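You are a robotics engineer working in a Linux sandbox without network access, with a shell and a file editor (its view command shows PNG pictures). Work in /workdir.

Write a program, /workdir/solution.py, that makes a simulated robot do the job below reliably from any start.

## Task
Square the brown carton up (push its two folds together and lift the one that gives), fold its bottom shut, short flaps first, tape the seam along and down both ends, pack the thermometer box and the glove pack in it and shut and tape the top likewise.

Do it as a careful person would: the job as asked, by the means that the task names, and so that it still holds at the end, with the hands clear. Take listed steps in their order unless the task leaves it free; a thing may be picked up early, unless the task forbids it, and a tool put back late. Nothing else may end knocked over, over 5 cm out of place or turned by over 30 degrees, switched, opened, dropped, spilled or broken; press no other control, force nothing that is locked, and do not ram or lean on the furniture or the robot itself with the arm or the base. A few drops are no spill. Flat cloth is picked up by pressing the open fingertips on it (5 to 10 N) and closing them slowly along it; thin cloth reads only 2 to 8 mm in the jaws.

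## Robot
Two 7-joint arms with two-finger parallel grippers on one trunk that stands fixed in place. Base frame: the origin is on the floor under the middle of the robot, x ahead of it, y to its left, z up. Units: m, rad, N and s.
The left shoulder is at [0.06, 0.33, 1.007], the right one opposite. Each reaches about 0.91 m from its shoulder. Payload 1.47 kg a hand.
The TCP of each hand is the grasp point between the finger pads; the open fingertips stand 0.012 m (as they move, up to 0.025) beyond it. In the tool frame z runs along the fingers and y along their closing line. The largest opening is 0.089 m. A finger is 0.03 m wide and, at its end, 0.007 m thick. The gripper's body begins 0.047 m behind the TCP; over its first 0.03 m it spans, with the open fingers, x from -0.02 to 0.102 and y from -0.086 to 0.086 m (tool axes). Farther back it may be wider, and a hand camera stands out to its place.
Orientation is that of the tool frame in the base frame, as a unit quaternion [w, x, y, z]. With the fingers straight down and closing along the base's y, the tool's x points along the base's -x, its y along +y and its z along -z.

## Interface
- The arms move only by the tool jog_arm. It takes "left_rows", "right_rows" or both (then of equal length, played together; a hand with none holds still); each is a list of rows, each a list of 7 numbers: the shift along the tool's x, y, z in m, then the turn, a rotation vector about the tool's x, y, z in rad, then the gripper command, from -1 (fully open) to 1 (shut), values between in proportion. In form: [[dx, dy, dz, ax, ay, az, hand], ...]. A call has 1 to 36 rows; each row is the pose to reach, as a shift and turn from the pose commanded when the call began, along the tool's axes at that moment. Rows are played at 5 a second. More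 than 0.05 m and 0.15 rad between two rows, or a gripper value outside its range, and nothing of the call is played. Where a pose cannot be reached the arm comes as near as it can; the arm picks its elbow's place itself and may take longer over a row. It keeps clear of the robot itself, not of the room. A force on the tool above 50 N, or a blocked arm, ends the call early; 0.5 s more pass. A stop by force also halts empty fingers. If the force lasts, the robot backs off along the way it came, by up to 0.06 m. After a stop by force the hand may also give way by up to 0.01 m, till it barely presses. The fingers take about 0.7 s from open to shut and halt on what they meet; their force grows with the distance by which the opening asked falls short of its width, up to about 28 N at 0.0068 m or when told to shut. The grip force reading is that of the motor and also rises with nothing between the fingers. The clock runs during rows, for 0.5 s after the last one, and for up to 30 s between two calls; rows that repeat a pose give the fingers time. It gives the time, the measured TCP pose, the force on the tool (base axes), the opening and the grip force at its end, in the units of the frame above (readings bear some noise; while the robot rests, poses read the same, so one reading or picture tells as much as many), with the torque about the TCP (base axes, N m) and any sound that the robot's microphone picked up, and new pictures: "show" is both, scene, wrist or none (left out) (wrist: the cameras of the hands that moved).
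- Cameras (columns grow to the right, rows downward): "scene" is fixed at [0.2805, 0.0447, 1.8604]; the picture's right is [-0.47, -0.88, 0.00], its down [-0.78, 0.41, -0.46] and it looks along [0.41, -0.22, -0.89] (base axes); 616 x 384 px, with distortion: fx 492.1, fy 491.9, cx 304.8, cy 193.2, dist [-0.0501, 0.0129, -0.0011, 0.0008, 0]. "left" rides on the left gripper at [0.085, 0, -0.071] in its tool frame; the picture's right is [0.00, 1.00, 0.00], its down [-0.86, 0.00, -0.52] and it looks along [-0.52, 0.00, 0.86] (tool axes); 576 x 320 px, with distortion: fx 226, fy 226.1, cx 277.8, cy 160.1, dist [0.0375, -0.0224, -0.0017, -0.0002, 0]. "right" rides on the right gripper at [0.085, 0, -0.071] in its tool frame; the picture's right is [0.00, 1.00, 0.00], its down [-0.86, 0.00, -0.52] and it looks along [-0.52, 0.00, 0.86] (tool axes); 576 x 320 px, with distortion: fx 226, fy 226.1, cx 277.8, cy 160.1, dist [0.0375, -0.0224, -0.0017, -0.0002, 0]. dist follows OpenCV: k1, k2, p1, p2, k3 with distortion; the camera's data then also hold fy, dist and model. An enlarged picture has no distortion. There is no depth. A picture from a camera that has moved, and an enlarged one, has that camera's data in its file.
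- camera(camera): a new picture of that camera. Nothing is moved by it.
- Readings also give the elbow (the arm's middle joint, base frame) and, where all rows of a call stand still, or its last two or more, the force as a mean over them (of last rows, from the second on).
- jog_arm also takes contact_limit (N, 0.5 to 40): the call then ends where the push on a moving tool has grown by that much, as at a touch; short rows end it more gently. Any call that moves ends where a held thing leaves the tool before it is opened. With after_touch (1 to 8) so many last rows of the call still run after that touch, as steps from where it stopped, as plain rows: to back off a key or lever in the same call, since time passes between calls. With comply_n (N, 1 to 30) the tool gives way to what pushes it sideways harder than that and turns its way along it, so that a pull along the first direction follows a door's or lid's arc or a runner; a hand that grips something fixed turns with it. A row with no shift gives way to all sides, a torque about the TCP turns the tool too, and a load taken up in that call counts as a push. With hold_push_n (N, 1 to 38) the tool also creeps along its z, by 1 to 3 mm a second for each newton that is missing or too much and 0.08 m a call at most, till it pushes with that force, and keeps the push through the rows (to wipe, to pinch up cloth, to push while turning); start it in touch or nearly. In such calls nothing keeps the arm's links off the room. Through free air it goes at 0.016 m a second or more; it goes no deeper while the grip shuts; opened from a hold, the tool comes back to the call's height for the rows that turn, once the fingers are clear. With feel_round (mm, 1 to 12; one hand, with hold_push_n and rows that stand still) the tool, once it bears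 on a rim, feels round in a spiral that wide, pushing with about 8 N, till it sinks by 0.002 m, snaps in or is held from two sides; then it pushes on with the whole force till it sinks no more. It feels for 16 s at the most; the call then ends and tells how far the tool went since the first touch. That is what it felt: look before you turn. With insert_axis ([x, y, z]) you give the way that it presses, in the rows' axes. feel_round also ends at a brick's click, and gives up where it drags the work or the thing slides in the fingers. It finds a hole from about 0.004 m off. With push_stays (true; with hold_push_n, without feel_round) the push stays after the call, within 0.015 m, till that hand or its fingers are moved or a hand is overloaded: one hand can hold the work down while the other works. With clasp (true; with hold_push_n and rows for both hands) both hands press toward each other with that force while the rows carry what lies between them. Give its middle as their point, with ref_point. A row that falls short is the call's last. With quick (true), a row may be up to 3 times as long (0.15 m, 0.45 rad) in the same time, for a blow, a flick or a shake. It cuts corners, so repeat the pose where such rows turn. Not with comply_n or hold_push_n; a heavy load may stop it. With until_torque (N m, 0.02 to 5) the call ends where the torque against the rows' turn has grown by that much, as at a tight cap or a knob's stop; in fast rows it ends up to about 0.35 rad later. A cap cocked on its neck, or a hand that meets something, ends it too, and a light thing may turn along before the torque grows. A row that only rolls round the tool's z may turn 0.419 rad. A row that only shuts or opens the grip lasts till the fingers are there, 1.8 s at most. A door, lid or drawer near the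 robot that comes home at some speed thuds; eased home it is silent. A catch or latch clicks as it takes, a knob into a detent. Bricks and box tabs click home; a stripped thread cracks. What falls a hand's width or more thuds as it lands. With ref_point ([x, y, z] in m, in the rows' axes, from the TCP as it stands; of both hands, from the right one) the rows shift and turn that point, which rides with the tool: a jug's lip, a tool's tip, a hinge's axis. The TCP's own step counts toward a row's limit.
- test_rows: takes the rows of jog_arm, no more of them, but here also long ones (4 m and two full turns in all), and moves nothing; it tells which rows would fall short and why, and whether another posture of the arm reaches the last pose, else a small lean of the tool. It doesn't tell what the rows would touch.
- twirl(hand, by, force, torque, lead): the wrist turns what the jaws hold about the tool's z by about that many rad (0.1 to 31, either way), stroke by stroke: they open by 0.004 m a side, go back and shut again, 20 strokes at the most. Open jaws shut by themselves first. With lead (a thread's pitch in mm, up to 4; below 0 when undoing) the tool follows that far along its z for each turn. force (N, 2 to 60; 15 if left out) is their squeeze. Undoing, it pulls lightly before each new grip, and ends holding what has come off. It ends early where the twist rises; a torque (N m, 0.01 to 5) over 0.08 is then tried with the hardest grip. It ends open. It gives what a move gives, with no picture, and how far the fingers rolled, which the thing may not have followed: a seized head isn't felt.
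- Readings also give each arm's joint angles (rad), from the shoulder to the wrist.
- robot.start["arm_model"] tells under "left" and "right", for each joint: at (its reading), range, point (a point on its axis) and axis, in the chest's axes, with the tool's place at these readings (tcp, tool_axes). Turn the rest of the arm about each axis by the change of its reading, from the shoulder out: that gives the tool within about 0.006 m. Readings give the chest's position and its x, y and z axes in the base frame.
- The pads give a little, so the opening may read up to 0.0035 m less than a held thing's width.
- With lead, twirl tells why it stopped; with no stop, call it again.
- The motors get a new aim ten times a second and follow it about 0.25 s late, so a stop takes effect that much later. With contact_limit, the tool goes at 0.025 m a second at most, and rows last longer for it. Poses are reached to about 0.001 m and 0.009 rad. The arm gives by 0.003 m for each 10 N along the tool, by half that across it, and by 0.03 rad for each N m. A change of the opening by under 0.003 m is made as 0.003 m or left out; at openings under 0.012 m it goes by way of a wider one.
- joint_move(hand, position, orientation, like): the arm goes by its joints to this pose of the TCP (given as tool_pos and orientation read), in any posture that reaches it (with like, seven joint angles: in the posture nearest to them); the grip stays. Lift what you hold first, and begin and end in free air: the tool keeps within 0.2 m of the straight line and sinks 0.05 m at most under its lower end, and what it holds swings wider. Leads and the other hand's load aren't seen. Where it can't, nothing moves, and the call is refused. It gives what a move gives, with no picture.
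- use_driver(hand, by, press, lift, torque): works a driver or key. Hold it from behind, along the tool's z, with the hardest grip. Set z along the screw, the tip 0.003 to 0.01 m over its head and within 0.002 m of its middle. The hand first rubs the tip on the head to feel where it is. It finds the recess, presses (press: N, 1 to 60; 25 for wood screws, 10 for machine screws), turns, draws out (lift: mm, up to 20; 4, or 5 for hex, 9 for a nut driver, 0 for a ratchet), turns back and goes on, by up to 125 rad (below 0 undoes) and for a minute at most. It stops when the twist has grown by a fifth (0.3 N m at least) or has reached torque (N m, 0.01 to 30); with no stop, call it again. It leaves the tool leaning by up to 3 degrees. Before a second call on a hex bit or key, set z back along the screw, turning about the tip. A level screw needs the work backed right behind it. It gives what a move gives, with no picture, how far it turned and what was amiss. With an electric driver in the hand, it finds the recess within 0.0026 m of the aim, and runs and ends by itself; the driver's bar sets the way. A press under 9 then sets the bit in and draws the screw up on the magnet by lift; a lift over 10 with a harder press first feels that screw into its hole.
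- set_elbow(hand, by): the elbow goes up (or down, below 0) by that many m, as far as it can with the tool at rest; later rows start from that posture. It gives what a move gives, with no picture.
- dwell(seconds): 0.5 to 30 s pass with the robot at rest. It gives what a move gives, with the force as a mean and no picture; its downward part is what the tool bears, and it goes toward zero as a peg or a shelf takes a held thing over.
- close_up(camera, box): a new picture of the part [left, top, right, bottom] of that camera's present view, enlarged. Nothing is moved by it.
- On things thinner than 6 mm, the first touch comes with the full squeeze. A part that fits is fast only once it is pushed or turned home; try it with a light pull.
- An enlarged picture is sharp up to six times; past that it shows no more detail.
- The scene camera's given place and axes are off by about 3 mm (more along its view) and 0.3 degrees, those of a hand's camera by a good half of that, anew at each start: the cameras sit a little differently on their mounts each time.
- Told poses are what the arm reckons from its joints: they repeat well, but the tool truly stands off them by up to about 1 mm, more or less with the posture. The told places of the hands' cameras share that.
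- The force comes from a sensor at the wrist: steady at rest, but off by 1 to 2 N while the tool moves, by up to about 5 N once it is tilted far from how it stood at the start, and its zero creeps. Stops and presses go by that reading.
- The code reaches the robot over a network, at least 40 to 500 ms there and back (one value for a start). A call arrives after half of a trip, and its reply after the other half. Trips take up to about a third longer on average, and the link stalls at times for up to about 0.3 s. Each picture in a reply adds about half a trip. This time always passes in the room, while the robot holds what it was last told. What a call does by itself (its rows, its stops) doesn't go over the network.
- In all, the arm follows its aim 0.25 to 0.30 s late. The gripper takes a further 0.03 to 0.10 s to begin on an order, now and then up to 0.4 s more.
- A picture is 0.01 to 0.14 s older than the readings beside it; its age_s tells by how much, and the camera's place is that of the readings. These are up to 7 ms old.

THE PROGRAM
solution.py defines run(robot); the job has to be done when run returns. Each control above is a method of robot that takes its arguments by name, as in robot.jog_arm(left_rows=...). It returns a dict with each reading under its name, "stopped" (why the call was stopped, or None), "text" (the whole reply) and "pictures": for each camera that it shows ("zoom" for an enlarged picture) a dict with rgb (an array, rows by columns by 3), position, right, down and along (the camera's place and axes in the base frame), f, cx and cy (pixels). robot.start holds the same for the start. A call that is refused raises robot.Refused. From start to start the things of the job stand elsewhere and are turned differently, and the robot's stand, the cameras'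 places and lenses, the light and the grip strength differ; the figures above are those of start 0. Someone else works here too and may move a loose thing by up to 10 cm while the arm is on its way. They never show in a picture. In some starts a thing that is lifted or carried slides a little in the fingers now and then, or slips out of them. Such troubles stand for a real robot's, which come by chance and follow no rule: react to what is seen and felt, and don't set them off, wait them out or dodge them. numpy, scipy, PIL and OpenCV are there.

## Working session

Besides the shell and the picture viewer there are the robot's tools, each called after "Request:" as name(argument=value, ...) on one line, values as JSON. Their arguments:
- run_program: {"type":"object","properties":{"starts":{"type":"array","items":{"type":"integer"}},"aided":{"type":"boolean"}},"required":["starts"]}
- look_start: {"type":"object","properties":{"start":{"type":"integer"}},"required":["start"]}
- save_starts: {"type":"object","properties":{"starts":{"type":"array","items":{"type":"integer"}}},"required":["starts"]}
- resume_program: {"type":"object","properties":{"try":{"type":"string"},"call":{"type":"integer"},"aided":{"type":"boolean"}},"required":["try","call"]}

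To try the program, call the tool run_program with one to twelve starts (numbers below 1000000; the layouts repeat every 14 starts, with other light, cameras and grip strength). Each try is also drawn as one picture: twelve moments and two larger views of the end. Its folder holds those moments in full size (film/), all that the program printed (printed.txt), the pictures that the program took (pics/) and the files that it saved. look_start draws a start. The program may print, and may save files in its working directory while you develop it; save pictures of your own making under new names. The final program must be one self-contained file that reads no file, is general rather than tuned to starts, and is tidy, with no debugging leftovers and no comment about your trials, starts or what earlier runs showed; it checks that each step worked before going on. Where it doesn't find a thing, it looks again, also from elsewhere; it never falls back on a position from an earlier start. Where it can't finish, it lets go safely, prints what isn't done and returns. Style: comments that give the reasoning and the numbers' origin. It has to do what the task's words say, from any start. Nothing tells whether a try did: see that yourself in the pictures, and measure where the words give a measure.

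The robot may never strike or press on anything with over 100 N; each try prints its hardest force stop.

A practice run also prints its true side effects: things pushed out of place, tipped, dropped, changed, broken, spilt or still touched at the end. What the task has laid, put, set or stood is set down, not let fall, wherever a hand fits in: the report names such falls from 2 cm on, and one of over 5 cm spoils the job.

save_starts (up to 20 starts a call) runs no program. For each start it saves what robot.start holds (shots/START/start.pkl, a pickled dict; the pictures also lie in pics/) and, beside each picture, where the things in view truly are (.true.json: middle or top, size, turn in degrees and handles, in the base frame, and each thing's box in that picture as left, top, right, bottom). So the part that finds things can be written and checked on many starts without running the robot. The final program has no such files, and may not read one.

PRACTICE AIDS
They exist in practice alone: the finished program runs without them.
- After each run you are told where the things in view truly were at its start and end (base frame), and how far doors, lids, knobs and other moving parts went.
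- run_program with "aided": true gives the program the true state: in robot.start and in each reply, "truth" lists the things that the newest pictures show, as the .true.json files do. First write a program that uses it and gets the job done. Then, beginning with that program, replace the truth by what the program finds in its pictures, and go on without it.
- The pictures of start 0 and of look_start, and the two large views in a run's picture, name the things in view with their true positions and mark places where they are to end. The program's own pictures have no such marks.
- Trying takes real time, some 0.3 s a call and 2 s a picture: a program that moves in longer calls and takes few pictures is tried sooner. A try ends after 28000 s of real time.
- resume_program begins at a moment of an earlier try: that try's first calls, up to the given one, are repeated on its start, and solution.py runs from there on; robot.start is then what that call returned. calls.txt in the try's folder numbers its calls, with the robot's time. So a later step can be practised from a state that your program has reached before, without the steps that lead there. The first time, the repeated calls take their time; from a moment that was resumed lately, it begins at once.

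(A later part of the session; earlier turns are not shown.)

```bash
cd /workdir; ls runs | tail -20; head -60 runs/088_start157/log.txt; cat runs/088_start157/printed.txt | tail -20
```

```text
083_start0
084_start0
085_start127
085_start151
085_start155
085_start157
085_start158
085_start159
085_start160
085_start166
086_start157
087_start124
087_start137
087_start144
087_start147
087_start153
087_start157
087_start159
087_start201
088_start157
[ 2.578 -1.34  -1.072  0.538  1.95  -1.634 -1.044]
NOTE While trying to shut and tape its top: a hand has not let go 0 
1 set_down:1515 [0,0,0]0 [1,-1,-4]22 bB90 bT90 fB90 fT90 lB90 lT90 rB90 rT90 sk88 Th(0.607,-0.183,0.747,-22,0) Gl(0.615,-0.187,0.786,-22,0) Gun(0.660,-0.372,0.977,15,92)   
2 set_down:1517 [0,0,0]0 [1,-1,-4]22 bB90 bT90 fB90 fT90 lB90 lT90 rB90 rT90 sk88 Th(0.607,-0.183,0.747,-22,0) Gl(0.615,-0.187,0.786,-22,0) Gun(0.661,-0.372,0.977,14,92)   
NOTE While letting go with the right hand: the right hand has no free way 2 release:1533 set_down:1517 go:339
NOTE While trying to shut and tape its top: a hand has not let go 2 
3 set_down:1515 [0,0,0]0 [1,-1,-4]22 bB90 bT90 fB90 fT90 lB90 lT90 rB90 rT90 sk88 Th(0.607,-0.183,0.747,-22,0) Gl(0.615,-0.187,0.786,-22,0) Gun(0.660,-0.375,0.989,16,92)   
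4 set_down:1517 [0,0,0]0 [1,-1,-4]22 bB90 bT90 fB90 fT90 lB90 lT90 rB90 rT90 sk88 Th(0.607,-0.183,0.747,-22,0) Gl(0.615,-0.187,0.786,-22,0) Gun(0.660,-0.374,0.989,16,92)   
NOTE While letting go with the right hand: the right hand has no free way 4 release:1533 set_down:1517 go:339
NOTE While trying to shut and tape its top: a hand has not let go 4 
5 set_down:1515 [0,0,0]0 [0,-1,-4]22 bB90 bT90 fB90 fT90 lB90 lT90 rB90 rT90 sk88 Th(0.607,-0.183,0.747,-22,0) Gl(0.615,-0.187,0.786,-22,0) Gun(0.659,-0.375,0.992,12,92)   
6 set_down:1517 [0,0,0]0 [1,-1,-4]22 bB90 bT90 fB90 fT90 lB90 lT90 rB90 rT90 sk88 Th(0.607,-0.183,0.747,-22,0) Gl(0.615,-0.187,0.786,-22,0) Gun(0.659,-0.375,0.993,11,92)   
NOTE While letting go with the right hand: the right hand has no free way 6 release:1533 set_down:1517 go:339
NOTE While trying to shut and tape its top: a hand has not let go 6 
7 set_down:1515 [0,1,0]0 [1,-1,-4]22 bB90 bT90 fB90 fT90 lB90 lT90 rB90 rT90 sk88 Th(0.607,-0.183,0.747,-22,0) Gl(0.615,-0.187,0.786,-22,0) Gun(0.658,-0.374,0.997,12,92)   
8 set_down:1517 [0,0,0]0 [1,-1,-4]22 bB90 bT90 fB90 fT90 lB90 lT90 rB90 rT90 sk88 Th(0.607,-0.183,0.747,-22,0) Gl(0.615,-0.187,0.786,-22,0) Gun(0.658,-0.374,0.997,11,92)   
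NOTE While letting go with the right hand: the right hand has no free way 8 release:1533 set_down:1517 go:339
NOTE While trying to shut and tape its top: a hand has not let go 8 
9 set_down:1515 [0,0,0]0 [1,-1,-4]22 bB90 bT90 fB90 fT90 lB90 lT90 rB90 rT90 sk88 Th(0.607,-0.183,0.747,-22,0) Gl(0.615,-0.187,0.786,-22,0) Gun(0.658,-0.375,1.000,11,92)   
10 set_down:1517 [0,0,0]0 [1,-1,-4]22 bB90 bT90 fB90 fT90 lB90 lT90 rB90 rT90 sk88 Th(0.607,-0.183,0.747,-22,0) Gl(0.615,-0.187,0.786,-22,0) Gun(0.658,-0.375,1.000,11,92)   
NOTE While letting go with the right hand: the right hand has no free way 10 release:1533 set_down:1517 go:339
NOTE While trying to shut and tape its top: a hand has not let go 10 
11 set_down:1515 [0,0,0]0 [1,-1,-4]22 bB90 bT90 fB90 fT90 lB90 lT90 rB90 rT90 sk88 Th(0.607,-0.183,0.747,-22,0) Gl(0.615,-0.187,0.786,-22,0) Gun(0.658,-0.375,1.004,13,92)   
12 set_down:1517 [0,0,0]0 [1,-1,-4]22 bB90 bT90 fB90 fT90 lB90 lT90 rB90 rT90 sk88 Th(0.607,-0.183,0.747,-22,0) Gl(0.615,-0.187,0.786,-22,0) Gun(0.658,-0.375,1.004,13,92)   
NOTE While letting go with the right hand: the right hand has no free way 12 release:1533 set_down:1517 go:339
NOTE While trying to shut and tape its top: a hand has not let go 12 
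13 set_down:1515 [0,0,0]0 [1,-1,-4]22 bB90 bT90 fB90 fT90 lB90 lT90 rB90 rT90 sk88 Th(0.607,-0.183,0.747,-22,0) Gl(0.615,-0.187,0.786,-22,0) Gun(0.657,-0.375,1.008,12,92)   
14 set_down:1517 [0,0,0]0 [1,-1,-4]22 bB90 bT90 fB90 fT90 lB90 lT90 rB90 rT90 sk88 Th(0.607,-0.183,0.747,-22,0) Gl(0.615,-0.187,0.786,-22,0) Gun(0.657,-0.375,1.008,12,92)   
NOTE While letting go with the right hand: the right hand has no free way 14 release:1533 set_down:1517 go:339
NOTE While trying to shut and tape its top: a hand has not let go 14 
15 set_down:1515 [0,0,0]0 [1,-1,-4]22 bB90 bT90 fB90 fT90 lB90 lT90 rB90 rT90 sk88 Th(0.607,-0.183,0.747,-22,0) Gl(0.615,-0.187,0.786,-22,0) Gun(0.656,-0.375,1.014,9,92)   
16 set_down:1517 [0,0,0]0 [1,-1,-4]22 bB90 bT90 fB90 fT90 lB90 lT90 rB90 rT90 sk88 Th(0.607,-0.183,0.747,-22,0) Gl(0.615,-0.187,0.786,-22,0) Gun(0.656,-0.375,1.014,9,92)   
NOTE While letting go with the right hand: the right hand has no free way 16 release:1533 set_down:1517 go:339
NOTE Not done: shut and tape its top; put the tape gun back 16 
17 set_down:1515 [0,1,0]0 [0,-1,-4]22 bB90 bT90 fB90 fT90 lB90 lT90 rB90 rT90 sk88 Th(0.607,-0.183,0.747,-22,0) Gl(0.615,-0.187,0.786,-22,0) Gun(0.656,-0.375,1.014,16,93)   
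18 set_down:1517 [0,1,0]0 [0,-1,-4]22 bB90 bT90 fB90 fT90 lB90 lT90 rB90 rT90 sk88 Th(0.607,-0.183,0.747,-22,0) Gl(0.615,-0.187,0.786,-22,0) Gun(0.656,-0.375,1.014,16,93)   
NOTE While letting go with the right hand: the right hand has no free way 18 release:1533 set_down:1517 go:339
NOTE STEPS 
While trying to shut and tape its top: a hand has not let go 0 
While letting go with the right hand: the right hand has no free way 2 release:1533 set_down:1517 go:339
While trying to shut and tape its top: a hand has not let go 2 
While letting go with the right hand: the right hand has no free way 4 release:1533 set_down:1517 go:339
While trying to shut and tape its top: a hand has not let go 4 
While letting go with the right hand: the right hand has no free way 6 release:1533 set_down:1517 go:339
While trying to shut and tape its top: a hand has not let go 6 
While letting go with the right hand: the right hand has no free way 8 release:1533 set_down:1517 go:339
While trying to shut and tape its top: a hand has not let go 8 
While letting go with the right hand: the right hand has no free way 10 release:1533 set_down:1517 go:339
While trying to shut and tape its top: a hand has not let go 10 
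While letting go with the right hand: the right hand has no free way 12 release:1533 set_down:1517 go:339
While trying to shut and tape its top: a hand has not let go 12 
While letting go with the right hand: the right hand has no free way 14 release:1533 set_down:1517 go:339
While trying to shut and tape its top: a hand has not let go 14 
While letting go with the right hand: the right hand has no free way 16 release:1533 set_down:1517 go:339
Not done: shut and tape its top; put the tape gun back 16 
While letting go with the right hand: the right hand has no free way 18 release:1533 set_down:1517 go:339
STEPS 
```

```bash
cd /workdir/src; cat a_core.py
```

```text
"""Squares a flat carton up, shuts and tapes its bottom, packs two things in it, and shuts and tapes its top.

The job is a list of steps. Each step first looks at the carton and tells whether its aim is reached; if not, it does
the next thing toward it and is called again. So a thing that was moved, a grip that slipped and a flap that sprang
back are all met in the same way: the hands let go, look, and go on from what is there.

Lengths are in m and forces in N. Angles are in degrees, except those of the joints and of Pose.apart.
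"""
import itertools
import math
import re
from typing import NamedTuple

import cv2
import numpy as np
from scipy.linalg import block_diag
from scipy.ndimage import binary_fill_holes
from scipy.optimize import nnls
from scipy.spatial.transform import Rotation

X, Y, Z = np.eye(3)
TABLE = 0.72  # height of the table top
OPEN, SHUT = 0.0887, 0.0  # openings of the jaws
CAMERA = np.array([0.085, 0, -0.071])  # a hand's camera, in the tool frame


class Trouble(Exception):
    """Something did not work."""


class NoWay(Trouble):
    """A hand cannot get to a place."""


# ------------------------------------------------------------------------------------------------------------
# Geometry
# ------------------------------------------------------------------------------------------------------------

def sin(degrees):
    return math.sin(math.radians(degrees))


def cos(degrees):
    return math.cos(math.radians(degrees))


def unit(v):
    return np.asarray(v, float) / np.linalg.norm(v)


def turn(axis, degrees):
    return Rotation.from_rotvec(unit(axis) * np.radians(degrees)).as_matrix()


def rotvec(R):
    return cv2.Rodrigues(R)[0].ravel()


def heading(degrees):
    return np.array([cos(degrees), sin(degrees), 0.0])


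def frame(z, x):
    """Axes with the given z, and with their x as near to the given x as can be."""
    z = unit(z)
    x = unit(x - z * (z @ x))
    return np.column_stack([x, np.cross(z, x), z])


def leaning(toward, degrees, camera):
    """Tool axes with the fingers down, the wrist leaning toward one side and the camera (tool x) toward another."""
    return frame(-Z * cos(degrees) - unit(toward) * sin(degrees), camera)


def corners(xs, ys, zs):
    return np.array([(x, y, z) for x in xs for y in ys for z in zs], float)


def gap(a, b):
    """The distance between the convex hulls of two sets of points: the least by which their weighted means differ."""
    sums = 100 * block_diag(np.ones(len(a)), np.ones(len(b)))  # each set's weights have to add up to one
    return nnls(np.vstack([np.hstack([a.T, -b.T]), sums]), [0, 0, 0, 100, 100])[1]


class Pose(NamedTuple):
    """A place p with axes, which are the columns of R. Adding a vector shifts it."""
    p: np.ndarray
    R: np.ndarray

    def __add__(self, shift):
        return Pose(self.p + shift, self.R)

    def __sub__(self, shift):
        return Pose(self.p - shift, self.R)

    def back(self, distance):
        """Drawn back along its z, which for a tool runs along the fingers."""
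        return self - distance * self.R[:, 2]

    def about(self, centre, axis, degrees):
        Q = turn(axis, degrees)
        return Pose(centre + Q @ (self.p - centre), Q @ self.R)

    def toward(self, other, share):
        return Pose(self.p + share * (other.p - self.p),
                    self.R @ cv2.Rodrigues(share * rotvec(self.R.T @ other.R))[0])

    def apart(self, other):
        """The distance and the angle (rad) to another pose."""
        return np.linalg.norm(other.p - self.p), np.linalg.norm(rotvec(self.R.T @ other.R))

    def carry(self, points):
        """Points that are given in this pose's frame."""
        return self.p + np.asarray(points) @ self.R.T

    def holding(self, inner):
        """A pose that is given in this pose's frame."""
        return Pose(self.carry(inner.p), self.R @ inner.R)


def put(point, R, on):
    """The tool pose with axes R that brings the tool's own point to the place on."""
    return Pose(on - R @ np.asarray(point, float), R)


# ------------------------------------------------------------------------------------------------------------
# The robot
# ------------------------------------------------------------------------------------------------------------

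EDGE = 0.016  # from a finger's middle to its edge, along the tool's x; a leaning finger touches with that edge


def tip(opening):
    """How far the fingertips stand beyond the TCP. The fingers swing on links, so they reach farther when shut."""
    return float(np.interp(opening, [0, 0.03, 0.045, 0.06, 0.075, OPEN], [0.0245, 0.0245, 0.023, 0.0208, 0.017, 0.012]))


def hand_parts(opening):
    """Convex parts in the tool frame that hold the hand: its body, camera, plug and wrist, and both fingers."""
    half, end = opening / 2, tip(opening)
    knuckle = 0.064 + 0.25 * opening  # 0.086 when open
    finger = ((half, -0.03), (half, end), (half + 0.007, end), (half + 0.034, end - 0.06),
              (knuckle, -0.065), (0, -0.075))
    return [corners((-0.037, 0.037), (-0.05, 0.05), (-0.075, -0.155)),
            corners((0.08, 0.115), (-0.02, 0.02), (-0.07, -0.10)),
            corners((-0.057, -0.03), (-0.017, 0.017), (-0.083, -0.118)),
            corners((-0.04, 0.04), (-0.04, 0.04), (-0.155, -0.29)),
            *(np.array([(x, side * y, z) for x in (-EDGE, EDGE) for y, z in finger]) for side in (-1, 1))]


class Chain:
    """An arm's kinematics. They serve to begin each stroke in a posture in which no joint will run into its limit."""

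    NATURAL = np.array([0, 0.3, 0, 1.3, 0, 1.0, 0])  # elbow and wrist bent, the rolls in the middle of their ranges

    def __init__(self, start, side):
        model = start['arm_model'][side]
        self.chest = Pose(np.array(start['chest position']), np.array(start['chest axes']).T)
        self.at, self.points = np.array(model['at']), np.array(model['point'])
        self.low, self.high = np.array(model['range']).T
        self.axes = np.array([unit(a) for a in model['axis']])
        self.tool = Pose(np.array(model['tcp']), Rotation.from_matrix(np.array(model['tool_axes']).T).as_matrix())

    def forward(self, q):
        """The tool's pose at the joint angles q, and each joint's point and axis."""
        shift, R = self.chest
        points, axes = np.empty((7, 3)), np.empty((7, 3))
        for i, angle in enumerate(q - self.at):
            points[i], axes[i] = R @ self.points[i] + shift, R @ self.axes[i]
            R = R @ cv2.Rodrigues(self.axes[i] * angle)[0]
            shift = points[i] - R @ self.points[i]
        return Pose(R @ self.tool.p + shift, R @ self.tool.R), points, axes

    def links(self, q):
        """The two ends of each link."""
        joints = self.forward(q)[1]
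        return np.stack([joints[:-1], joints[1:]], axis=1)

    def solve(self, pose, q, rounds=60):
        """Joint angles near q that give the pose and keep 0.1 rad off their limits, or None (damped least squares)."""
        low, high = self.low + 0.1, self.high - 0.1
        q = np.clip(q, low, high)
        for _ in range(rounds):
            now, points, axes = self.forward(q)
            miss = np.r_[pose.p - now.p, 0.25 * rotvec(pose.R @ now.R.T)]  # a turn counts at the hand's length
            if miss @ miss < 1e-8:
                return q
            J = np.vstack([np.cross(axes, now.p - points).T, 0.25 * axes.T])
            for _ in range(2):
                step = J.T @ np.linalg.solve(J @ J.T + 1e-4 * np.eye(6), miss)
                stuck = ((q <= low) & (step < 0)) | ((q >= high) & (step > 0))
                if not stuck.any():
                    break
                J[:, stuck] = 0
            q = np.clip(q + step * min(1, 0.4 / (np.abs(step).max() + 1e-9)), low, high)
        return None

    def follow(self, q, poses):
        """The joint angles at each pose if the tool goes straight through them from q without a jump, else None."""
        postures, last = [], self.forward(q)[0]
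        for pose in poses:
            distance, angle = last.apart(pose)
            count = int(max(distance / 0.05, angle / 0.2)) + 1
            for k in range(1, count + 1):
                new = self.solve(last.toward(pose, k / count), q, 25)
                if new is None or np.abs(new - q).max() > 0.8:
                    return None
                q = new
            postures.append(q)
            last = pose
        return np.array(postures)

    def posture(self, poses):
        """The most natural joint angles at the first pose from which the other poses can be followed."""
        seeds = self.NATURAL + np.random.default_rng(0).normal(size=(20, 7)) * [0.5, 0.3, 0.5, 0.4, 1.2, 0.6, 1.5]
        best, lowest = None, np.inf
        for seed in seeds:
            q = self.solve(poses[0], seed)
            path = None if q is None else self.follow(q, poses)
            if path is not None:
                cost = np.mean(((path - self.NATURAL) * [1, 1, 1, 0.5, 0.5, 0.5, 0.4]) ** 2)
                if cost < lowest:
                    best, lowest = q, cost
        if best is None:
            raise NoWay('a place is out of reach')
        return best


class Hand:
    """One arm. aim is the pose last commanded; the tool stands off it by as much as the arm gives to a push."""

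    def __init__(self, rig, side):
        self.rig, self.side = rig, side
        self.chain = Chain(rig.robot.start, side)
        self.aim, self.opening = self.pose, self.width
        self.zero = np.zeros(3)
        self.holds, self.held_width = None, 0.0  # the name and width of what is between the fingers
        self.way_back = []  # poses by which a thing that is carried gets back to the table
        # High, beside the trunk and short of the table: out of the other arm's way and of the cameras' views.
        self.home = Pose(np.array([0.36, 0.42 if side == 'left' else -0.42, 1.08]), frame(-Z, -X))

    def read(self, name):
        return np.array(self.rig.readings[f'{self.side}_{name}'])

    @property
    def pose(self):
        w, x, y, z = self.read('orientation')
        return Pose(self.read('tool_pos'), Rotation.from_quat([x, y, z, w]).as_matrix())

    @property
    def width(self):
        return float(self.read('grip_width'))

    @property
    def joints(self):
        return self.read('joint angles')

    @property
    def force(self):
        return self.read('wrist_force') - self.zero

    def tare(self):
        """The force sensor's zero creeps and changes with the tilt, so it is taken anew before each touch."""
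        self.zero = self.read('wrist_force')

    def arm_parts(self):
        """Convex parts that hold the whole arm, whose links are up to 0.12 thick."""
        thick = corners(*[(-0.06, 0.06)] * 3)
        return ([np.vstack([a + thick, b + thick]) for a, b in self.chain.links(self.joints)] +
                [self.pose.carry(part) for part in hand_parts(self.width)])

    def points(self, pose):
        """The corners of the hand if it stood at the pose."""
        return pose.carry(np.vstack(hand_parts(self.opening)))

    def move(self, *poses, **options):
        return self.rig.move({self: poses}, **options)

    def jaws(self, opening):
        self.opening, self.holds = opening, None
        self.move(self.aim, rest=3)  # four rows last 0.8 s; the fingers take 0.7 s

    def grip(self, name, width, tolerance):
        """Shuts the jaws; tells whether they have halted on something of that width."""
        self.jaws(SHUT)
        if abs(self.width - width) < tolerance:
            self.holds, self.held_width = name, self.width
        return self.holds is not None

    def touch(self, goal, force=3.0):
        """Goes slowly toward the goal; tells whether it has met something on the way."""
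        return self.move(goal, step=0.003, contact_limit=force)

    def press(self, way, force, stiffness=1500.0):
        """Advances till the tool pushes along way with that force; stiffness (N/m) is that of arm and work together."""
        start = self.aim
        for _ in range(9):
            missing = force + self.force @ way
            if abs(missing) < 0.12 * force:
                return
            goal = self.aim + way * np.clip(missing / stiffness, -0.008, 0.008)
            if (goal.p - start.p) @ way > 0.03:
                raise Trouble(f'the {self.side} hand finds nothing firm to press on')
            self.move(goal, step=0.003, rest=2)

    def rise(self):
        """Goes straight up till the hand is clear of the things on the table, and sets the jaws."""
        height = next((up for up in np.arange(0, 0.2, 0.01) if self.rig.free(self.points(self.aim + up * Z))), 0.2)
        if height or abs(self.width - self.opening) > 0.005:
            self.move(self.aim + height * Z, rest=2)

    def gets_to(self, *poses, others=()):
        """Whether the arm can go to the first pose and follow the rest, clear of the carton and other convex things."""
        carton = self.rig.carton.parts().reshape(-1, 3)
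        parts = [pose.carry(part) for pose in poses for part in hand_parts(self.opening)]
        if (not self.rig.free(self.points(poses[0])) or any(gap(part, carton) < 0.005 for part in parts) or
                any(gap(part, other) < 0.001 for part in parts for other in others)):
            return False
        try:
            postures = self.chain.follow(self.chain.posture(poses), poses)
        except NoWay:
            return False
        return all(gap(link, carton) > 0.055 for q in postures for link in self.chain.links(q))

    def go(self, *poses):
        """Travels by the joints to the first pose, in a posture from which the others can be followed."""
        goal = self.chain.posture(poses)
        self.rise()
        for vias in self.detours(goal):
            stops = [self.joints, *vias, goal]
            way = [a + share * (b - a) for a, b in zip(stops, stops[1:]) for share in np.linspace(0.08, 0.92, 12)]
            if all(self.rig.free(self.points(self.chain.forward(q)[0])) for q in way):
                try:
                    for q in vias:
                        self.joint_move(self.chain.forward(q)[0], q)
                    return self.joint_move(poses[0], goal)
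                except self.rig.robot.Refused:  # the robot sees that this way meets itself
                    continue
        raise NoWay(f'the {self.side} hand has no free way')

    def detours(self, goal):
        """Lists of postures to pass on the way to the goal: none, then ever higher and nearer ones, then home."""
        yield []
        here, there = self.chain.forward(self.joints)[0], self.chain.forward(goal)[0]
        for shift in (0.08 * Z, 0.16 * Z - 0.05 * X, 0.2 * Z - 0.15 * X):
            vias = []
            for share in (0.33, 0.67):
                q = self.joints + share * (goal - self.joints)
                vias.append(self.chain.solve(Pose(here.toward(there, share).p + shift, self.chain.forward(q)[0].R), q))
            if all(q is not None for q in vias):
                yield vias
        yield [self.chain.posture([self.home])]

    def joint_move(self, pose, like):
        x, y, z, w = Rotation.from_matrix(pose.R).as_quat().tolist()
        reply = self.rig.take(self.rig.robot.joint_move(hand=self.side, position=pose.p.tolist(),
                                                        orientation=[w, x, y, z], like=like.tolist()))
        self.aim = self.pose if reply['stopped'] else pose
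        if reply['stopped']:
            raise Trouble(reply['stopped'])

    def park(self):
        if np.linalg.norm(self.aim.p - self.home.p) > 0.02:
            self.go(self.home)

    def swing(self, *poses):
        """Carries a load straight to the first pose, for a posture from which the others can be followed.

        Through a large turn the tool goes as the joints would take it, since the shortest turn may meet their limits.
        """
        way = []
        if self.aim.apart(poses[0])[1] > 1:
            start, goal = self.joints, self.chain.posture(poses)
            way = [Pose(self.aim.toward(poses[0], share).p, self.chain.forward(start + share * (goal - start))[0].R)
                   for share in np.linspace(0, 1, 13)[1:-1]]
        self.move(*way, poses[0])


class Rig:
    """Both arms, the newest readings, and the carton as it was last seen or left."""

    def __init__(self, robot):
        self.robot, self.readings = robot, dict(robot.start)
        self.carton = None
        self.hands = self.left, self.right = Hand(self, 'left'), Hand(self, 'right')

    def take(self, reply):
        self.readings.update(reply)
        return reply

    def tare(self):
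        for hand in self.hands:
            hand.tare()

    def free(self, points):
        """Whether the points are clear of the carton, of the low things (0.06) and of those at the table's back."""
        x, _, z = points.T
        if np.any((x > 0.44) & (z < TABLE + 0.065)) or np.any((x > 0.9) & (z < TABLE + 0.3)):
            return False
        return self.carton is None or not self.carton.near(points, 0.015)

    def move(self, goals, step=0.04, rest=0, **options):
        """Moves the hands together, straight through their lists of poses; tells whether a contact limit ended it.

        A row lasts 0.2 s and goes step at most; rest more rows stand still, so that the force is read at rest.
        """
        rows = {hand: [] for hand in goals}
        last = {hand: hand.aim for hand in goals}
        for k in range(max(map(len, goals.values()))):
            ahead = {hand: poses[min(k, len(poses) - 1)] for hand, poses in goals.items()}
            spans = [last[hand].apart(ahead[hand]) for hand in goals]
            count = max(1, *(math.ceil(max(way / step, angle / min(0.12, 12 * step))) for way, angle in spans))
            for hand in goals:
                rows[hand] += [last[hand].toward(ahead[hand], i / count) for i in range(1, count + 1)]
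            last = ahead
        return self.play({hand: rows[hand] + [last[hand]] * rest for hand in goals}, options)

    def approach(self, goals, force=8):
        """Moves slowly into a place that ought to be free, and backs out if it is not."""
        starts = {hand: [hand.aim] for hand in goals}
        if self.move(goals, step=0.005, rest=2, contact_limit=force):
            self.move(starts, step=0.02)
            raise Trouble('something is in the way')

    def play(self, rows, options):
        """Plays lists of poses of equal length, 36 to a call."""
        while any(rows.values()):
            reply = self.take(self.robot.jog_arm(**options, **{
                f'{hand.side}_rows': [[*(hand.aim.R.T @ (pose.p - hand.aim.p)).tolist(),
                                       *rotvec(hand.aim.R.T @ pose.R).tolist(),
                                       max(-1.0, 1 - 2 * hand.opening / OPEN)] for pose in poses[:36]]
                for hand, poses in rows.items()}))
            stop, played = reply['stopped'] or '', 36
            short = [key for key in reply if key.startswith(('left hand', 'right hand'))]  # rows that fell short
            # A stop makes both hands aim at where they are, which would end the press of one that is not moving.
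            pressing = {hand: [hand.aim] for hand in self.hands
                        if stop and hand not in rows and hand.aim.apart(hand.pose)[0] > 0.002}
            for hand in self.hands:
                if stop or any(key.startswith(hand.side) for key in short):
                    hand.aim = hand.pose
                elif hand in rows:
                    hand.aim = rows[hand][:36][-1]
            if pressing:
                self.move(pressing, rest=1)
            self.check_loads()
            if short:
                raise NoWay(f'{short[0]}: {reply[short[0]]}')
            if 'left the tool' in stop:  # also said of empty fingers that come away from what they pressed on
                played = int(re.search(r'row (\d+)', stop).group(1)) if 'row ' in stop else 36
            elif stop and 'contact_limit' in options:
                return True
            elif stop:
                raise Trouble(stop)
            rows = {hand: poses[played:] for hand, poses in rows.items()}
        return False

    def check_loads(self):
        """The jaws go on shutting when what they held is gone."""
        for hand in self.hands:
            if hand.holds and hand.width < 0.4 * hand.held_width:
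                name, hand.holds = hand.holds, None
                raise Trouble(f'the {name} has slipped out of the {hand.side} hand')
```

```bash
cd /workdir/src; cat b_things.py; sed -n 1,300p d_job.py
```

```text
# ------------------------------------------------------------------------------------------------------------
# The things
# ------------------------------------------------------------------------------------------------------------

# The carton's measures: long and short wall from crease to crease, wall height, flap length, card thickness.
LENGTH, WIDTH, WALL, FLAP, CARD = 0.2135, 0.1435, 0.101, 0.07, 0.0035
SLOT = 0.005  # by which a flap ends short of each corner
# Its three attitudes, each named by the height of the face that is shut next: none when it lies on a long wall,
# flap + wall + card when it stands on its open top flaps, wall + card above and below when it stands on its bottom.
LYING, BOTTOM_UP, UPRIGHT = 0.0, 0.1745, 0.106
UNFOLDED, FOLDED = (0, 0, 0, 0), (90, 90, 90, 90)


def slab(a, b, reach):
    """The corners of a piece of card that has the edge a-b and extends from it by the vector reach."""
    half = unit(np.cross(b - a, reach)) * CARD / 2
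    return np.array([point + side for point in (a, b, a + reach, b + reach) for side in (half, -half)])


class Carton(NamedTuple):
    """The carton. s runs along its long walls, n is level and a quarter turn to the left of s.

    Standing, s points toward the robot's left shoulder: the near end is at +s, the far end at -s, the left
    wall at -n and the right wall at +n. Lying, s points to the right and the bottom flaps face the robot.
    """
    centre: np.ndarray  # the point of the table under the middle of the four walls
    yaw: float  # heading of s
    deck: float
    skew: float = 90.0  # angle from the long to the short walls: 2 when flat, 90 when square
    flaps: tuple = UNFOLDED  # inward bends of the upper flaps: left, near, right, far

    @property
    def s(self):
        return heading(self.yaw)

    @property
    def n(self):
        return heading(self.yaw + 90)

    @property
    def body(self):
        """The middle of the four walls, with axes along the long walls, across them and toward the upper flaps."""
        if self.deck == LYING:
            return Pose(self.centre + (WIDTH * sin(self.skew) + CARD) / 2 * Z, np.column_stack([self.s, Z, -self.n]))
        return Pose(self.centre + (self.deck - CARD - WALL / 2) * Z, turn(Z, self.yaw))

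    @property
    def play(self):
        """By how much its skew and its flaps may well be off. Flat, they cannot move; taped, it keeps its skew."""
        if self.deck == LYING:
            return (1, 0.1) if self.skew < 5 else (15, 3)
        return (15, 14) if self.deck == BOTTOM_UP else (2, 14)

    def at(self, s, n, z):
        """A point given from the middle of the deck."""
        return self.centre + s * self.s + n * self.n + (self.deck + z) * Z

    def parts(self):
        across = WIDTH / 2 * heading(self.skew)
        creases = [a * LENGTH / 2 * X + b * across for a, b in ((-1, -1), (1, -1), (1, 1), (-1, 1))]
        pieces = []
        for k, bend in enumerate(self.flaps):
            a, b = creases[k], creases[(k + 1) % 4]
            inward = unit(np.cross(Z, b - a))
            hinge = (WALL / 2 - CARD * (k % 2)) * Z  # the short flaps hinge one card lower, to lie under the long ones
            inset = SLOT * unit(b - a)
            pieces += [slab(a - WALL / 2 * Z, b - WALL / 2 * Z, WALL * Z),
                       slab(a + inset + hinge, b - inset + hinge, FLAP * (cos(bend) * Z + sin(bend) * inward)),
                       slab(a + inset - hinge, b - inset - hinge, FLAP * (inward if self.deck == UPRIGHT else -Z))]
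        return self.body.carry(pieces)

    def near(self, points, margin):
        """Whether any of the points comes within margin of the box around the carton."""
        axes = turn(Z, self.yaw)
        own, others = self.parts().reshape(-1, 3) @ axes, points @ axes
        return np.any(np.all((others > own.min(axis=0) - margin) & (others < own.max(axis=0) + margin), axis=1))


class Pack(NamedTuple):
    """A box to be packed. Its sides and the right half of its top bear its colour, the left half is white."""
    name: str
    colour: str
    length: float
    width: float
    height: float

    @property
    def spans(self):
        """Its extent in its own frame, which has the origin in the middle of its underside."""
        return (-self.length / 2, self.length / 2), (-self.width / 2, self.width / 2), (0, self.height)

    def parts(self, lies, eye):
        """The coloured faces that show from the point eye, if the pack has the pose lies."""
        xs, ys, zs = self.spans
        eye = (eye - lies.p) @ lies.R
        faces = [corners(xs, (ys[0], 0), zs[1:])]
        faces += [corners([x], ys, zs) for x in xs if eye[0] / x > 1]
        faces += [corners(xs, [y], zs) for y in ys if eye[1] / y > 1]
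        return lies.carry(faces)


PACKS = (Pack('thermometer box', 'teal', 0.17, 0.056, 0.04), Pack('glove pack', 'purple', 0.16, 0.054, 0.038))


def disc(x, y, z, radius):
    return np.array([(x + radius * cos(a), y + radius * sin(a), z) for a in range(0, 360, 10)])


# The tape gun lies on its side. Its own frame has the origin in the handle's middle, x toward the nose, y toward
# the side of the tape roll and the blade, and z along the axes of the roll and the roller.
GUN_HANDLE = corners((-0.054, 0.07), (-0.0097, 0.0097), (-0.015, 0.015))
GUN_HUB = disc(0.1284, 0.0266, 0.0271, 0.0364)  # the upper face of the roll's core; it and the handle are red
GUN_HUB_BACK = disc(0.1284, 0.0266, -0.024, 0.0364)[2:17]  # what the steel plate leaves free of its other face
GUN_ROLL = np.vstack([disc(0.1284, 0.0266, z, 0.054) for z in (-0.024, 0.024)])
ROLLER, ROLLER_RADIUS = np.array([0.2352, -0.0326, 0.0]), 0.012
GUN_TAPE = np.vstack([[(0.17, 0.0, z), *disc(*ROLLER[:2], z, ROLLER_RADIUS)] for z in (-0.024, 0.024)])  # its free end
# A gun that has fallen may also stand on its roller or on its roll, or lie on its hub. For each such turn about its
# length: the rise of its nose and the height of its origin.
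GUN_RESTS = {0: (0, 0.029), 90: (7, 0.0165), -90: (22, 0.032), 180: (4, 0.021)}


def resting_gun(place, yaw, roll):
    rise, height = GUN_RESTS[roll]
    return Pose(np.array([*place[:2], TABLE + height]), turn(Z, yaw) @ turn(Y, -rise) @ turn(X, roll))


# ------------------------------------------------------------------------------------------------------------
# The job
# ------------------------------------------------------------------------------------------------------------

# The parts of the table at which a camera is pointed first; each view covers 0.3 and more around them.
PACK_AREA, CARTON_AREA, GUN_AREA = np.array([(0.68, 0.07, TABLE), (0.65, -0.25, TABLE), (0.72, -0.58, TABLE)])

# The tool's pose in the gun's frame: the jaws take the handle near the frame and lean back along it by 46 degrees,
# just short of where the palm meets it. That lean lets the right wrist follow the gun all round the carton.
GUN_GRIP = Pose(np.array([0.045, 0, 0.005]), frame((sin(46), 0, -cos(46)), X))
GUN_LIFT = 0.09  # it is carried low, lest it fall far; swinging from lying to hanging, it dips by 0.05


class Job:
    """Its steps return True when they see that their aim is reached; otherwise they work toward it."""

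    def __init__(self, robot):
        self.rig = Rig(robot)
        self.left, self.right = self.rig.hands
        self.eyes = Eyes(self.rig)
        self.edge = None  # x of the table's near edge
        self.gun_place = None  # where the tape gun belongs, while it is away from there
        self.fold_heights = itertools.cycle((0, 0.001, -0.001, 0.002))  # the arm's own error is about 0.001

    @property
    def box(self):
        return self.rig.carton

    @box.setter
    def box(self, carton):
        self.rig.carton = carton

    def steps(self):
        """Each step with the number of rounds that it may take: those it needs, and four or more for troubles."""
        return [('square the carton up', self.square_up, 14),
                ('shut and tape its bottom', self.shut, 8),
                ('turn it over', self.turn_over, 7),
                ('pack the thermometer box', lambda: self.put_in(PACKS[0], 0), 6),
                ('pack the glove pack', lambda: self.put_in(PACKS[1], PACKS[0].height), 6),
                ('shut and tape its top', self.shut, 8),
                ('put the tape gun back', self.stow_gun, 5)]

    def at_work(self, skew=90):
        """The standing carton at the place where it is worked on.

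        That is as near as the table's edge allows, and between the packs and the gun. Its seam points at the left
        shoulder, so that the left hand can hold it from one end while the right one tapes it from the side.
        A skewed carton is longer and stands a little nearer, to keep its right flap in reach.
        """
        centre = np.array([max(0.605, self.edge + 0.095), -0.19, TABLE]) + 0.05 * cos(skew) * heading(154)
        return Carton(centre, 154, self.box.deck or BOTTOM_UP, skew, self.box.flaps)

    def find_carton(self, *others):
        """Looks for the carton near where it was left. It may also have the shape of the others."""
        like = self.box
        if not self.left.holds:
            self.left.park()
        side = 180 if like.deck == LYING else like.yaw  # along the seam, no wall is seen edge-on
        self.box = self.eyes.seek('carton', self.right, like.body.p, lambda view: view.carton(like, *others), side)
        return self.box

    # Squaring up --------------------------------------------------------------------------------------------

    def square_up(self):
        if self.edge is None:
            self.box = Carton(CARTON_AREA, -90, LYING, 2)
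            self.left.park()
            self.edge = self.eyes.seek('table', self.right, self.box.centre - 0.05 * X, View.table_edge)
        # Both hands reach the folds here, and the walls lie wholly on the table.
        flat = Carton(np.array([max(0.605, self.edge + 0.07), -0.27, TABLE]), -90, LYING, 2)
        box = self.find_carton(flat, flat._replace(skew=40), self.at_work(45))
        if box.deck == BOTTOM_UP:
            return self.set_square(box)
        if box.skew > 25:
            self.stand(box)
        elif np.linalg.norm(box.centre - flat.centre) > 0.025 or abs(box.yaw - flat.yaw) > 7:
            self.drag(box, flat)
        else:
            self.push_folds(box)
        return False

    def drag(self, box, goal):
        """Slides the flat carton under both open fingertips, which hold it better than the table does."""
        right = self.right
        start, end = (put((0, 0, tip(OPEN)), frame(-Z, -flat.n), flat.centre + 2 * CARD * Z) for flat in (box, goal))
        right.go(start + 0.08 * Z, start, end)
        right.move(start + 0.008 * Z, step=0.02, rest=2)
        right.tare()
        right.press(-Z, 12, 2200)
        # If it has been moved meanwhile, the planned stroke could take it over the table's edge.
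        seen = self.eyes.view('scene').carton(box)
        if seen is not None and np.linalg.norm(seen.centre - box.centre) > 0.03:
            box = seen
        right.move(right.aim.about(box.centre, Z, goal.yaw - box.yaw) + (goal.centre - box.centre), step=0.008, rest=1)
        self.box = goal

    def push_folds(self, box):
        """Pushes the flat carton's two folds together and lifts the right one, which gives.

        The left fold ends a long wall that lies on the table, and stays down against the left fingers. The right
        fold ends a short wall, and rises on a circle round that wall's other crease. The hands aim closer together
        than the folds are, by overlap, so that the arms' give keeps up a push of 5 to 15 N.
        """
        left, right, s = self.left, self.right, box.s
        left.opening = right.opening = 0.045  # two fingertips on each fold, so that the carton cannot turn
        span = LENGTH + WIDTH - 2 * CARD
        lead = (-EDGE, 0, tip(0.045))
        stop = put(lead, leaning(-s, 5, -s), box.centre - span / 2 * s + CARD * Z)
        push = put(lead, leaning(s, 13, s), box.centre + span / 2 * s + (0.0092 + next(self.fold_heights)) * Z)

        def lifted(angle, overlap):
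            return push + (WIDTH - CARD) * ((cos(angle) - 1) * s + (sin(angle) - sin(2)) * Z) - overlap / 2 * s

        left.go(stop - 0.012 * s + 0.08 * Z, stop, stop + 0.2 * Z)
        right.go(push + 0.012 * s + 0.08 * Z, push, lifted(86, 0.012))
        for height, step in ((0.02, 0.04), (0, 0.01)):
            self.rig.move({left: [stop - 0.012 * s + height * Z], right: [push + 0.012 * s + height * Z]}, step, rest=1)
        self.rig.tare()
        self.rig.move({left: [stop + 0.003 * s], right: [push - 0.003 * s]}, step=0.003, rest=2)
        self.rig.move({left: [stop + 0.006 * s + 0.006 * Z, stop + 0.014 * s + 0.006 * Z],
                       right: [lifted(4.5, 0.012), lifted(4.5, 0.028)]}, step=0.002, rest=2)
        # The left hand leans ever farther back, out of the way of the wall that rises in front of it.
        for angle, overlap, lean in ((10, 0.028, 5), (20, 0.028, 5), (30, 0.024, 5), (45, 0.018, 5),
                                     (60, 0.014, 10), (74, 0.013, 17), (86, 0.013, 17)):
            self.rig.move({left: [put(lead, leaning(-s, lean, -s), stop.carry(lead) + overlap / 2 * s + 0.003 * Z)],
                           right: [lifted(angle, overlap)]}, step=0.008, rest=1)
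            if not 1.5 < right.force @ s < 26:  # the fold has slipped off the fingers, or it does not give
                break
        # The creases spring back by some 46 degrees; the right hand follows them, so that nothing snaps.
        self.rig.move({left: [left.aim - 0.004 * s], right: [lifted(min(angle, 60), 0.008), lifted(min(angle, 40), 0)]},
                      step=0.01)
        self.rig.move({left: [left.aim - 0.02 * s], right: [right.aim + 0.03 * s]}, step=0.01)
        self.rig.move({left: [left.aim + 0.16 * Z], right: [right.aim + 0.08 * Z]})
        self.box = box._replace(skew=40, centre=box.centre - WIDTH / 2 * (1 - cos(40)) * s)

    @staticmethod
    def pinching(box, side, along, bend):
        """The pose for pinching the upper long flap on the left (side -1) or right (1), along from its middle.

        The hand leans toward the near end, in the flap's plane; the fingertips reach halfway down to the crease.
        """
        hinge = side * WIDTH / 2 * heading(box.skew) + WALL / 2 * Z
        pose = Pose(hinge + along * X + 0.045 * Z, leaning(X, 35 if side > 0 else 40, -X))
        return box.body.holding(pose.about(hinge, side * X, bend))

    def pinch(self, goals):
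        self.rig.move({hand: [pose.back(0.07)] for hand, pose in goals.items()}, step=0.02)
        self.rig.approach({hand: [pose] for hand, pose in goals.items()}, 10)  # brushing a short flap takes up to 8 N
        if not all(hand.grip('flap', CARD, 0.002) for hand in goals):
            self.unpinch(*goals)
            raise Trouble('no flap is between the fingers')

    def unpinch(self, *hands):
        for hand in hands:
            hand.jaws(0.025)
        self.rig.move({hand: [hand.aim.back(0.08)] for hand in hands}, step=0.02)

    def stand(self, box):
        """Lifts the half-open carton by a bottom flap and stands it, bottom up, at the work place."""
        right = self.right
        standing = self.at_work(box.skew)
        grip, goal = (self.pinching(shape, 1, 0.01, box.flaps[2]) for shape in (box, standing))
        right.opening = 0.03
        right.go(grip.back(0.1) + 0.1 * Z, grip.back(0.07), grip, grip + 0.25 * Z)
        self.pinch({right: grip})
        right.move(grip + 0.25 * Z, step=0.03)  # high enough for its 0.24 from flap to flap to swing down
        right.swing(goal + 0.12 * Z, goal)
        right.move(goal + 0.025 * Z, step=0.02, rest=2)
        right.touch(goal - 0.01 * Z)
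        self.unpinch(right)
        self.box = standing

    def set_square(self, box):
        """Tells whether the carton stands square at the work place; if not, puts that right by its long flaps.

        The creases spring back by some 46 degrees, so they are bent by as much past square. From a narrow skew the
        hands would meet if they gripped where that needs them; then they grip farther apart and go half the way.
        """
        work, square = self.at_work(box.skew), abs(box.skew - 90) < 8
        if square and np.linalg.norm(box.centre - work.centre) < 0.015 and abs(box.yaw - work.yaw) < 5:
            return True
        grips, peak = ((0.006, -0.038), 110) if box.skew < 55 else ((0.035, 0.015), 137)
        skews = () if square else (*np.linspace(box.skew, peak, 8), peak, *np.linspace(peak, peak - 48, 5))
        way = [box, work, *map(self.at_work, skews)]
        # Holding the flaps at least 4 degrees out keeps the wrists 0.02 apart.
        paths = {hand: [self.pinching(shape, side, along, min(box.flaps[1 + side], -4)) for shape in way]
                 for hand, side, along in zip((self.right, self.left), (1, -1), grips)}
        for hand, path in paths.items():
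            hand.opening = 0.032
            hand.go(path[0].back(0.09) + 0.02 * Z, *path)
        self.pinch({hand: path[0] for hand, path in paths.items()})
        # Lifted a little, it cannot trip over the flaps that it stands on.
        self.rig.move({hand: [pose + 0.008 * Z for pose in path] for hand, path in paths.items()}, step=0.008, rest=1)
        self.rig.move({hand: path[-1:] for hand, path in paths.items()}, step=0.004)
        self.box = way[-1]
        self.unpinch(*paths)
        return False

    # Shutting and taping ------------------------------------------------------------------------------------

    def shut(self):
        """Folds the upper flaps in and tapes them. Let go untaped, the long flaps spring back to about 50 degrees."""
        sprung = [self.box._replace(flaps=(50, 88, right, 88)) for right in (50, 0)] if self.box.flaps[0] > 25 else []
        box = self.find_carton(*sprung)
        if box.flaps[0] > 25 and self.eyes.latest.taped(box) and self.sealed(box):
            return True
        if box.flaps[0] < 25:
            if not self.set_square(box):
                return False
            self.fold_short_flaps(box)
            self.fold_left_flap(box)
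        self.fold_right_flap(box)
        self.fetch_gun()
        self.tape(self.box)
        self.box = self.box._replace(flaps=FOLDED)
        self.left.park()
        self.set_down(self.right)
        self.gun_place = None
        return False

    def sealed(self, box):
        """Whether tape shows all along the seam and 0.03 down both ends. Each hand looks at the half on its side."""
        for hand, end, side, camera in ((self.right, -1, 1.2 * box.n - box.s, X), (self.left, 1, box.s, box.s)):
            hand.opening = OPEN
            hand.go(looking(box.at(end * LENGTH / 2, 0, -0.02), side, 40, 0.24, camera))
            view = self.eyes.view(hand.side)
            hand.park()
            seen = view.carton(box) or box
            places = [(s, 0) for s in np.arange(0.01, 0.1, 0.02)] + [((LENGTH + CARD) / 2, -z) for z in (0.012, 0.03)]
            if min(view.tape(seen, end * s, z) for s, z in places) < 1.22:  # low, as an end wall may be in the shade
                return False
        return True

    def fold_short_flaps(self, box):
        """Pushes both short flaps in; the right hand stays on the far one and so holds the carton.

        The fingertips follow arcs round the creases, given by how far inside the wall and how high they are. They
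        keep 0.024 right of the seam, where the left flap will not come down on them.
        """
        left, right, s, n = self.left, self.right, box.s, box.n

        def near(x, z):
            return put((0, 0, tip(SHUT)), leaning(s, 55, -n), box.at(LENGTH / 2 - x, 0.024, z - 0.005))

        def far(x, z):  # the far finger of the open jaws does it, which keeps the hand within reach
            return put((0, -OPEN / 2, tip(OPEN)), frame(-Z, n), box.at(x - LENGTH / 2, 0.024, z - 0.005))

        left.opening, right.opening = SHUT, OPEN
        right.go(far(-0.02, 0.1), far(-0.02, 0.05), far(0.06, 0))
        left.go(near(-0.05, 0.09), near(-0.03, 0.05), near(0.03, 0))
        self.rig.approach({left: [near(-0.026, 0.05)], right: [far(-0.02, 0.05)]})
        self.rig.tare()
        self.rig.move({left: [near(-0.006, 0.05), near(0.01, 0.045), near(0.025, 0.034)],
                       right: [far(0.0, 0.048), far(0.015, 0.042), far(0.03, 0.03)]}, step=0.008, rest=1)
        left.move(near(0.032, 0.018), near(0.033, 0.0), step=0.008, rest=1)
        right.move(far(0.042, 0.016), far(0.054, 0.005), far(0.06, -0.006), step=0.008, rest=2)
        self.box = box._replace(flaps=(box.flaps[0], 47, box.flaps[2], 47))
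        if min(left.force @ Z, right.force @ Z) < 1.5:  # a folded flap pushes up with about 4 N
            raise Trouble('a short flap is not under the fingers')
        left.move(near(0.02, 0.02), near(-0.05, 0.09), step=0.015, rest=1)

    @staticmethod
    def folding(box, angle):
        """The pose for holding the near end of the left flap when that is bent in by the angle."""
        hinge = box.at(0, -WIDTH / 2, -0.001)
        return Pose(hinge + 0.085 * box.s + 0.047 * Z, leaning(box.s, 70, box.s)).about(hinge, -box.s, angle)

    def fold_left_flap(self, box):
        """Brings the left flap down over the short ones and holds it there, which frees the right hand."""
        left, right = self.left, self.right
        arc = [self.folding(box, angle) for angle in np.linspace(box.flaps[0], 70, 9)]
        left.opening = 0.04
        left.go(arc[0].back(0.08), *arc)
        self.pinch({left: arc[0]})
        left.move(*arc[1:], step=0.008, rest=1)
        self.box = box._replace(flaps=(40, 88, box.flaps[2], 88))
        right.move(right.aim + 0.05 * Z, step=0.015)
        right.opening = SHUT
        right.move(right.aim + 0.05 * Z)

    def fold_right_flap(self, box):
        """Pushes the right flap down. The left hand then takes over, with a fingertip on each long flap."""
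        left, right, s, n = self.left, self.right, box.s, box.n

        def push(x, z):  # leaning away from the left hand
            fingers = leaning(n - 0.7 * s, 25, n)[:, 2]
            return put((0, 0, tip(SHUT)), frame(fingers, np.cross(s, fingers)), box.at(-0.03, WIDTH / 2 - x, z))

        def hold(across, z):  # at the near end, leaning away from where the tape begins
            return put((EDGE, 0, tip(0.04)), leaning(s, 30, s), box.at(0.07, across, z))

        if not left.holds:
            right.opening = SHUT
            right.go(push(-0.06, 0.11), push(0.042, 0.006))
        right.move(push(-0.06, 0.11), push(-0.055, 0.055), rest=1)
        arc = ((-0.02, 0.055), (-0.005, 0.052), (0.01, 0.044), (0.02, 0.034), (0.03, 0.022), (0.038, 0.012),
               (0.042, 0.006))
        right.move(*(push(x, z) for x, z in arc), step=0.008, rest=1)
```

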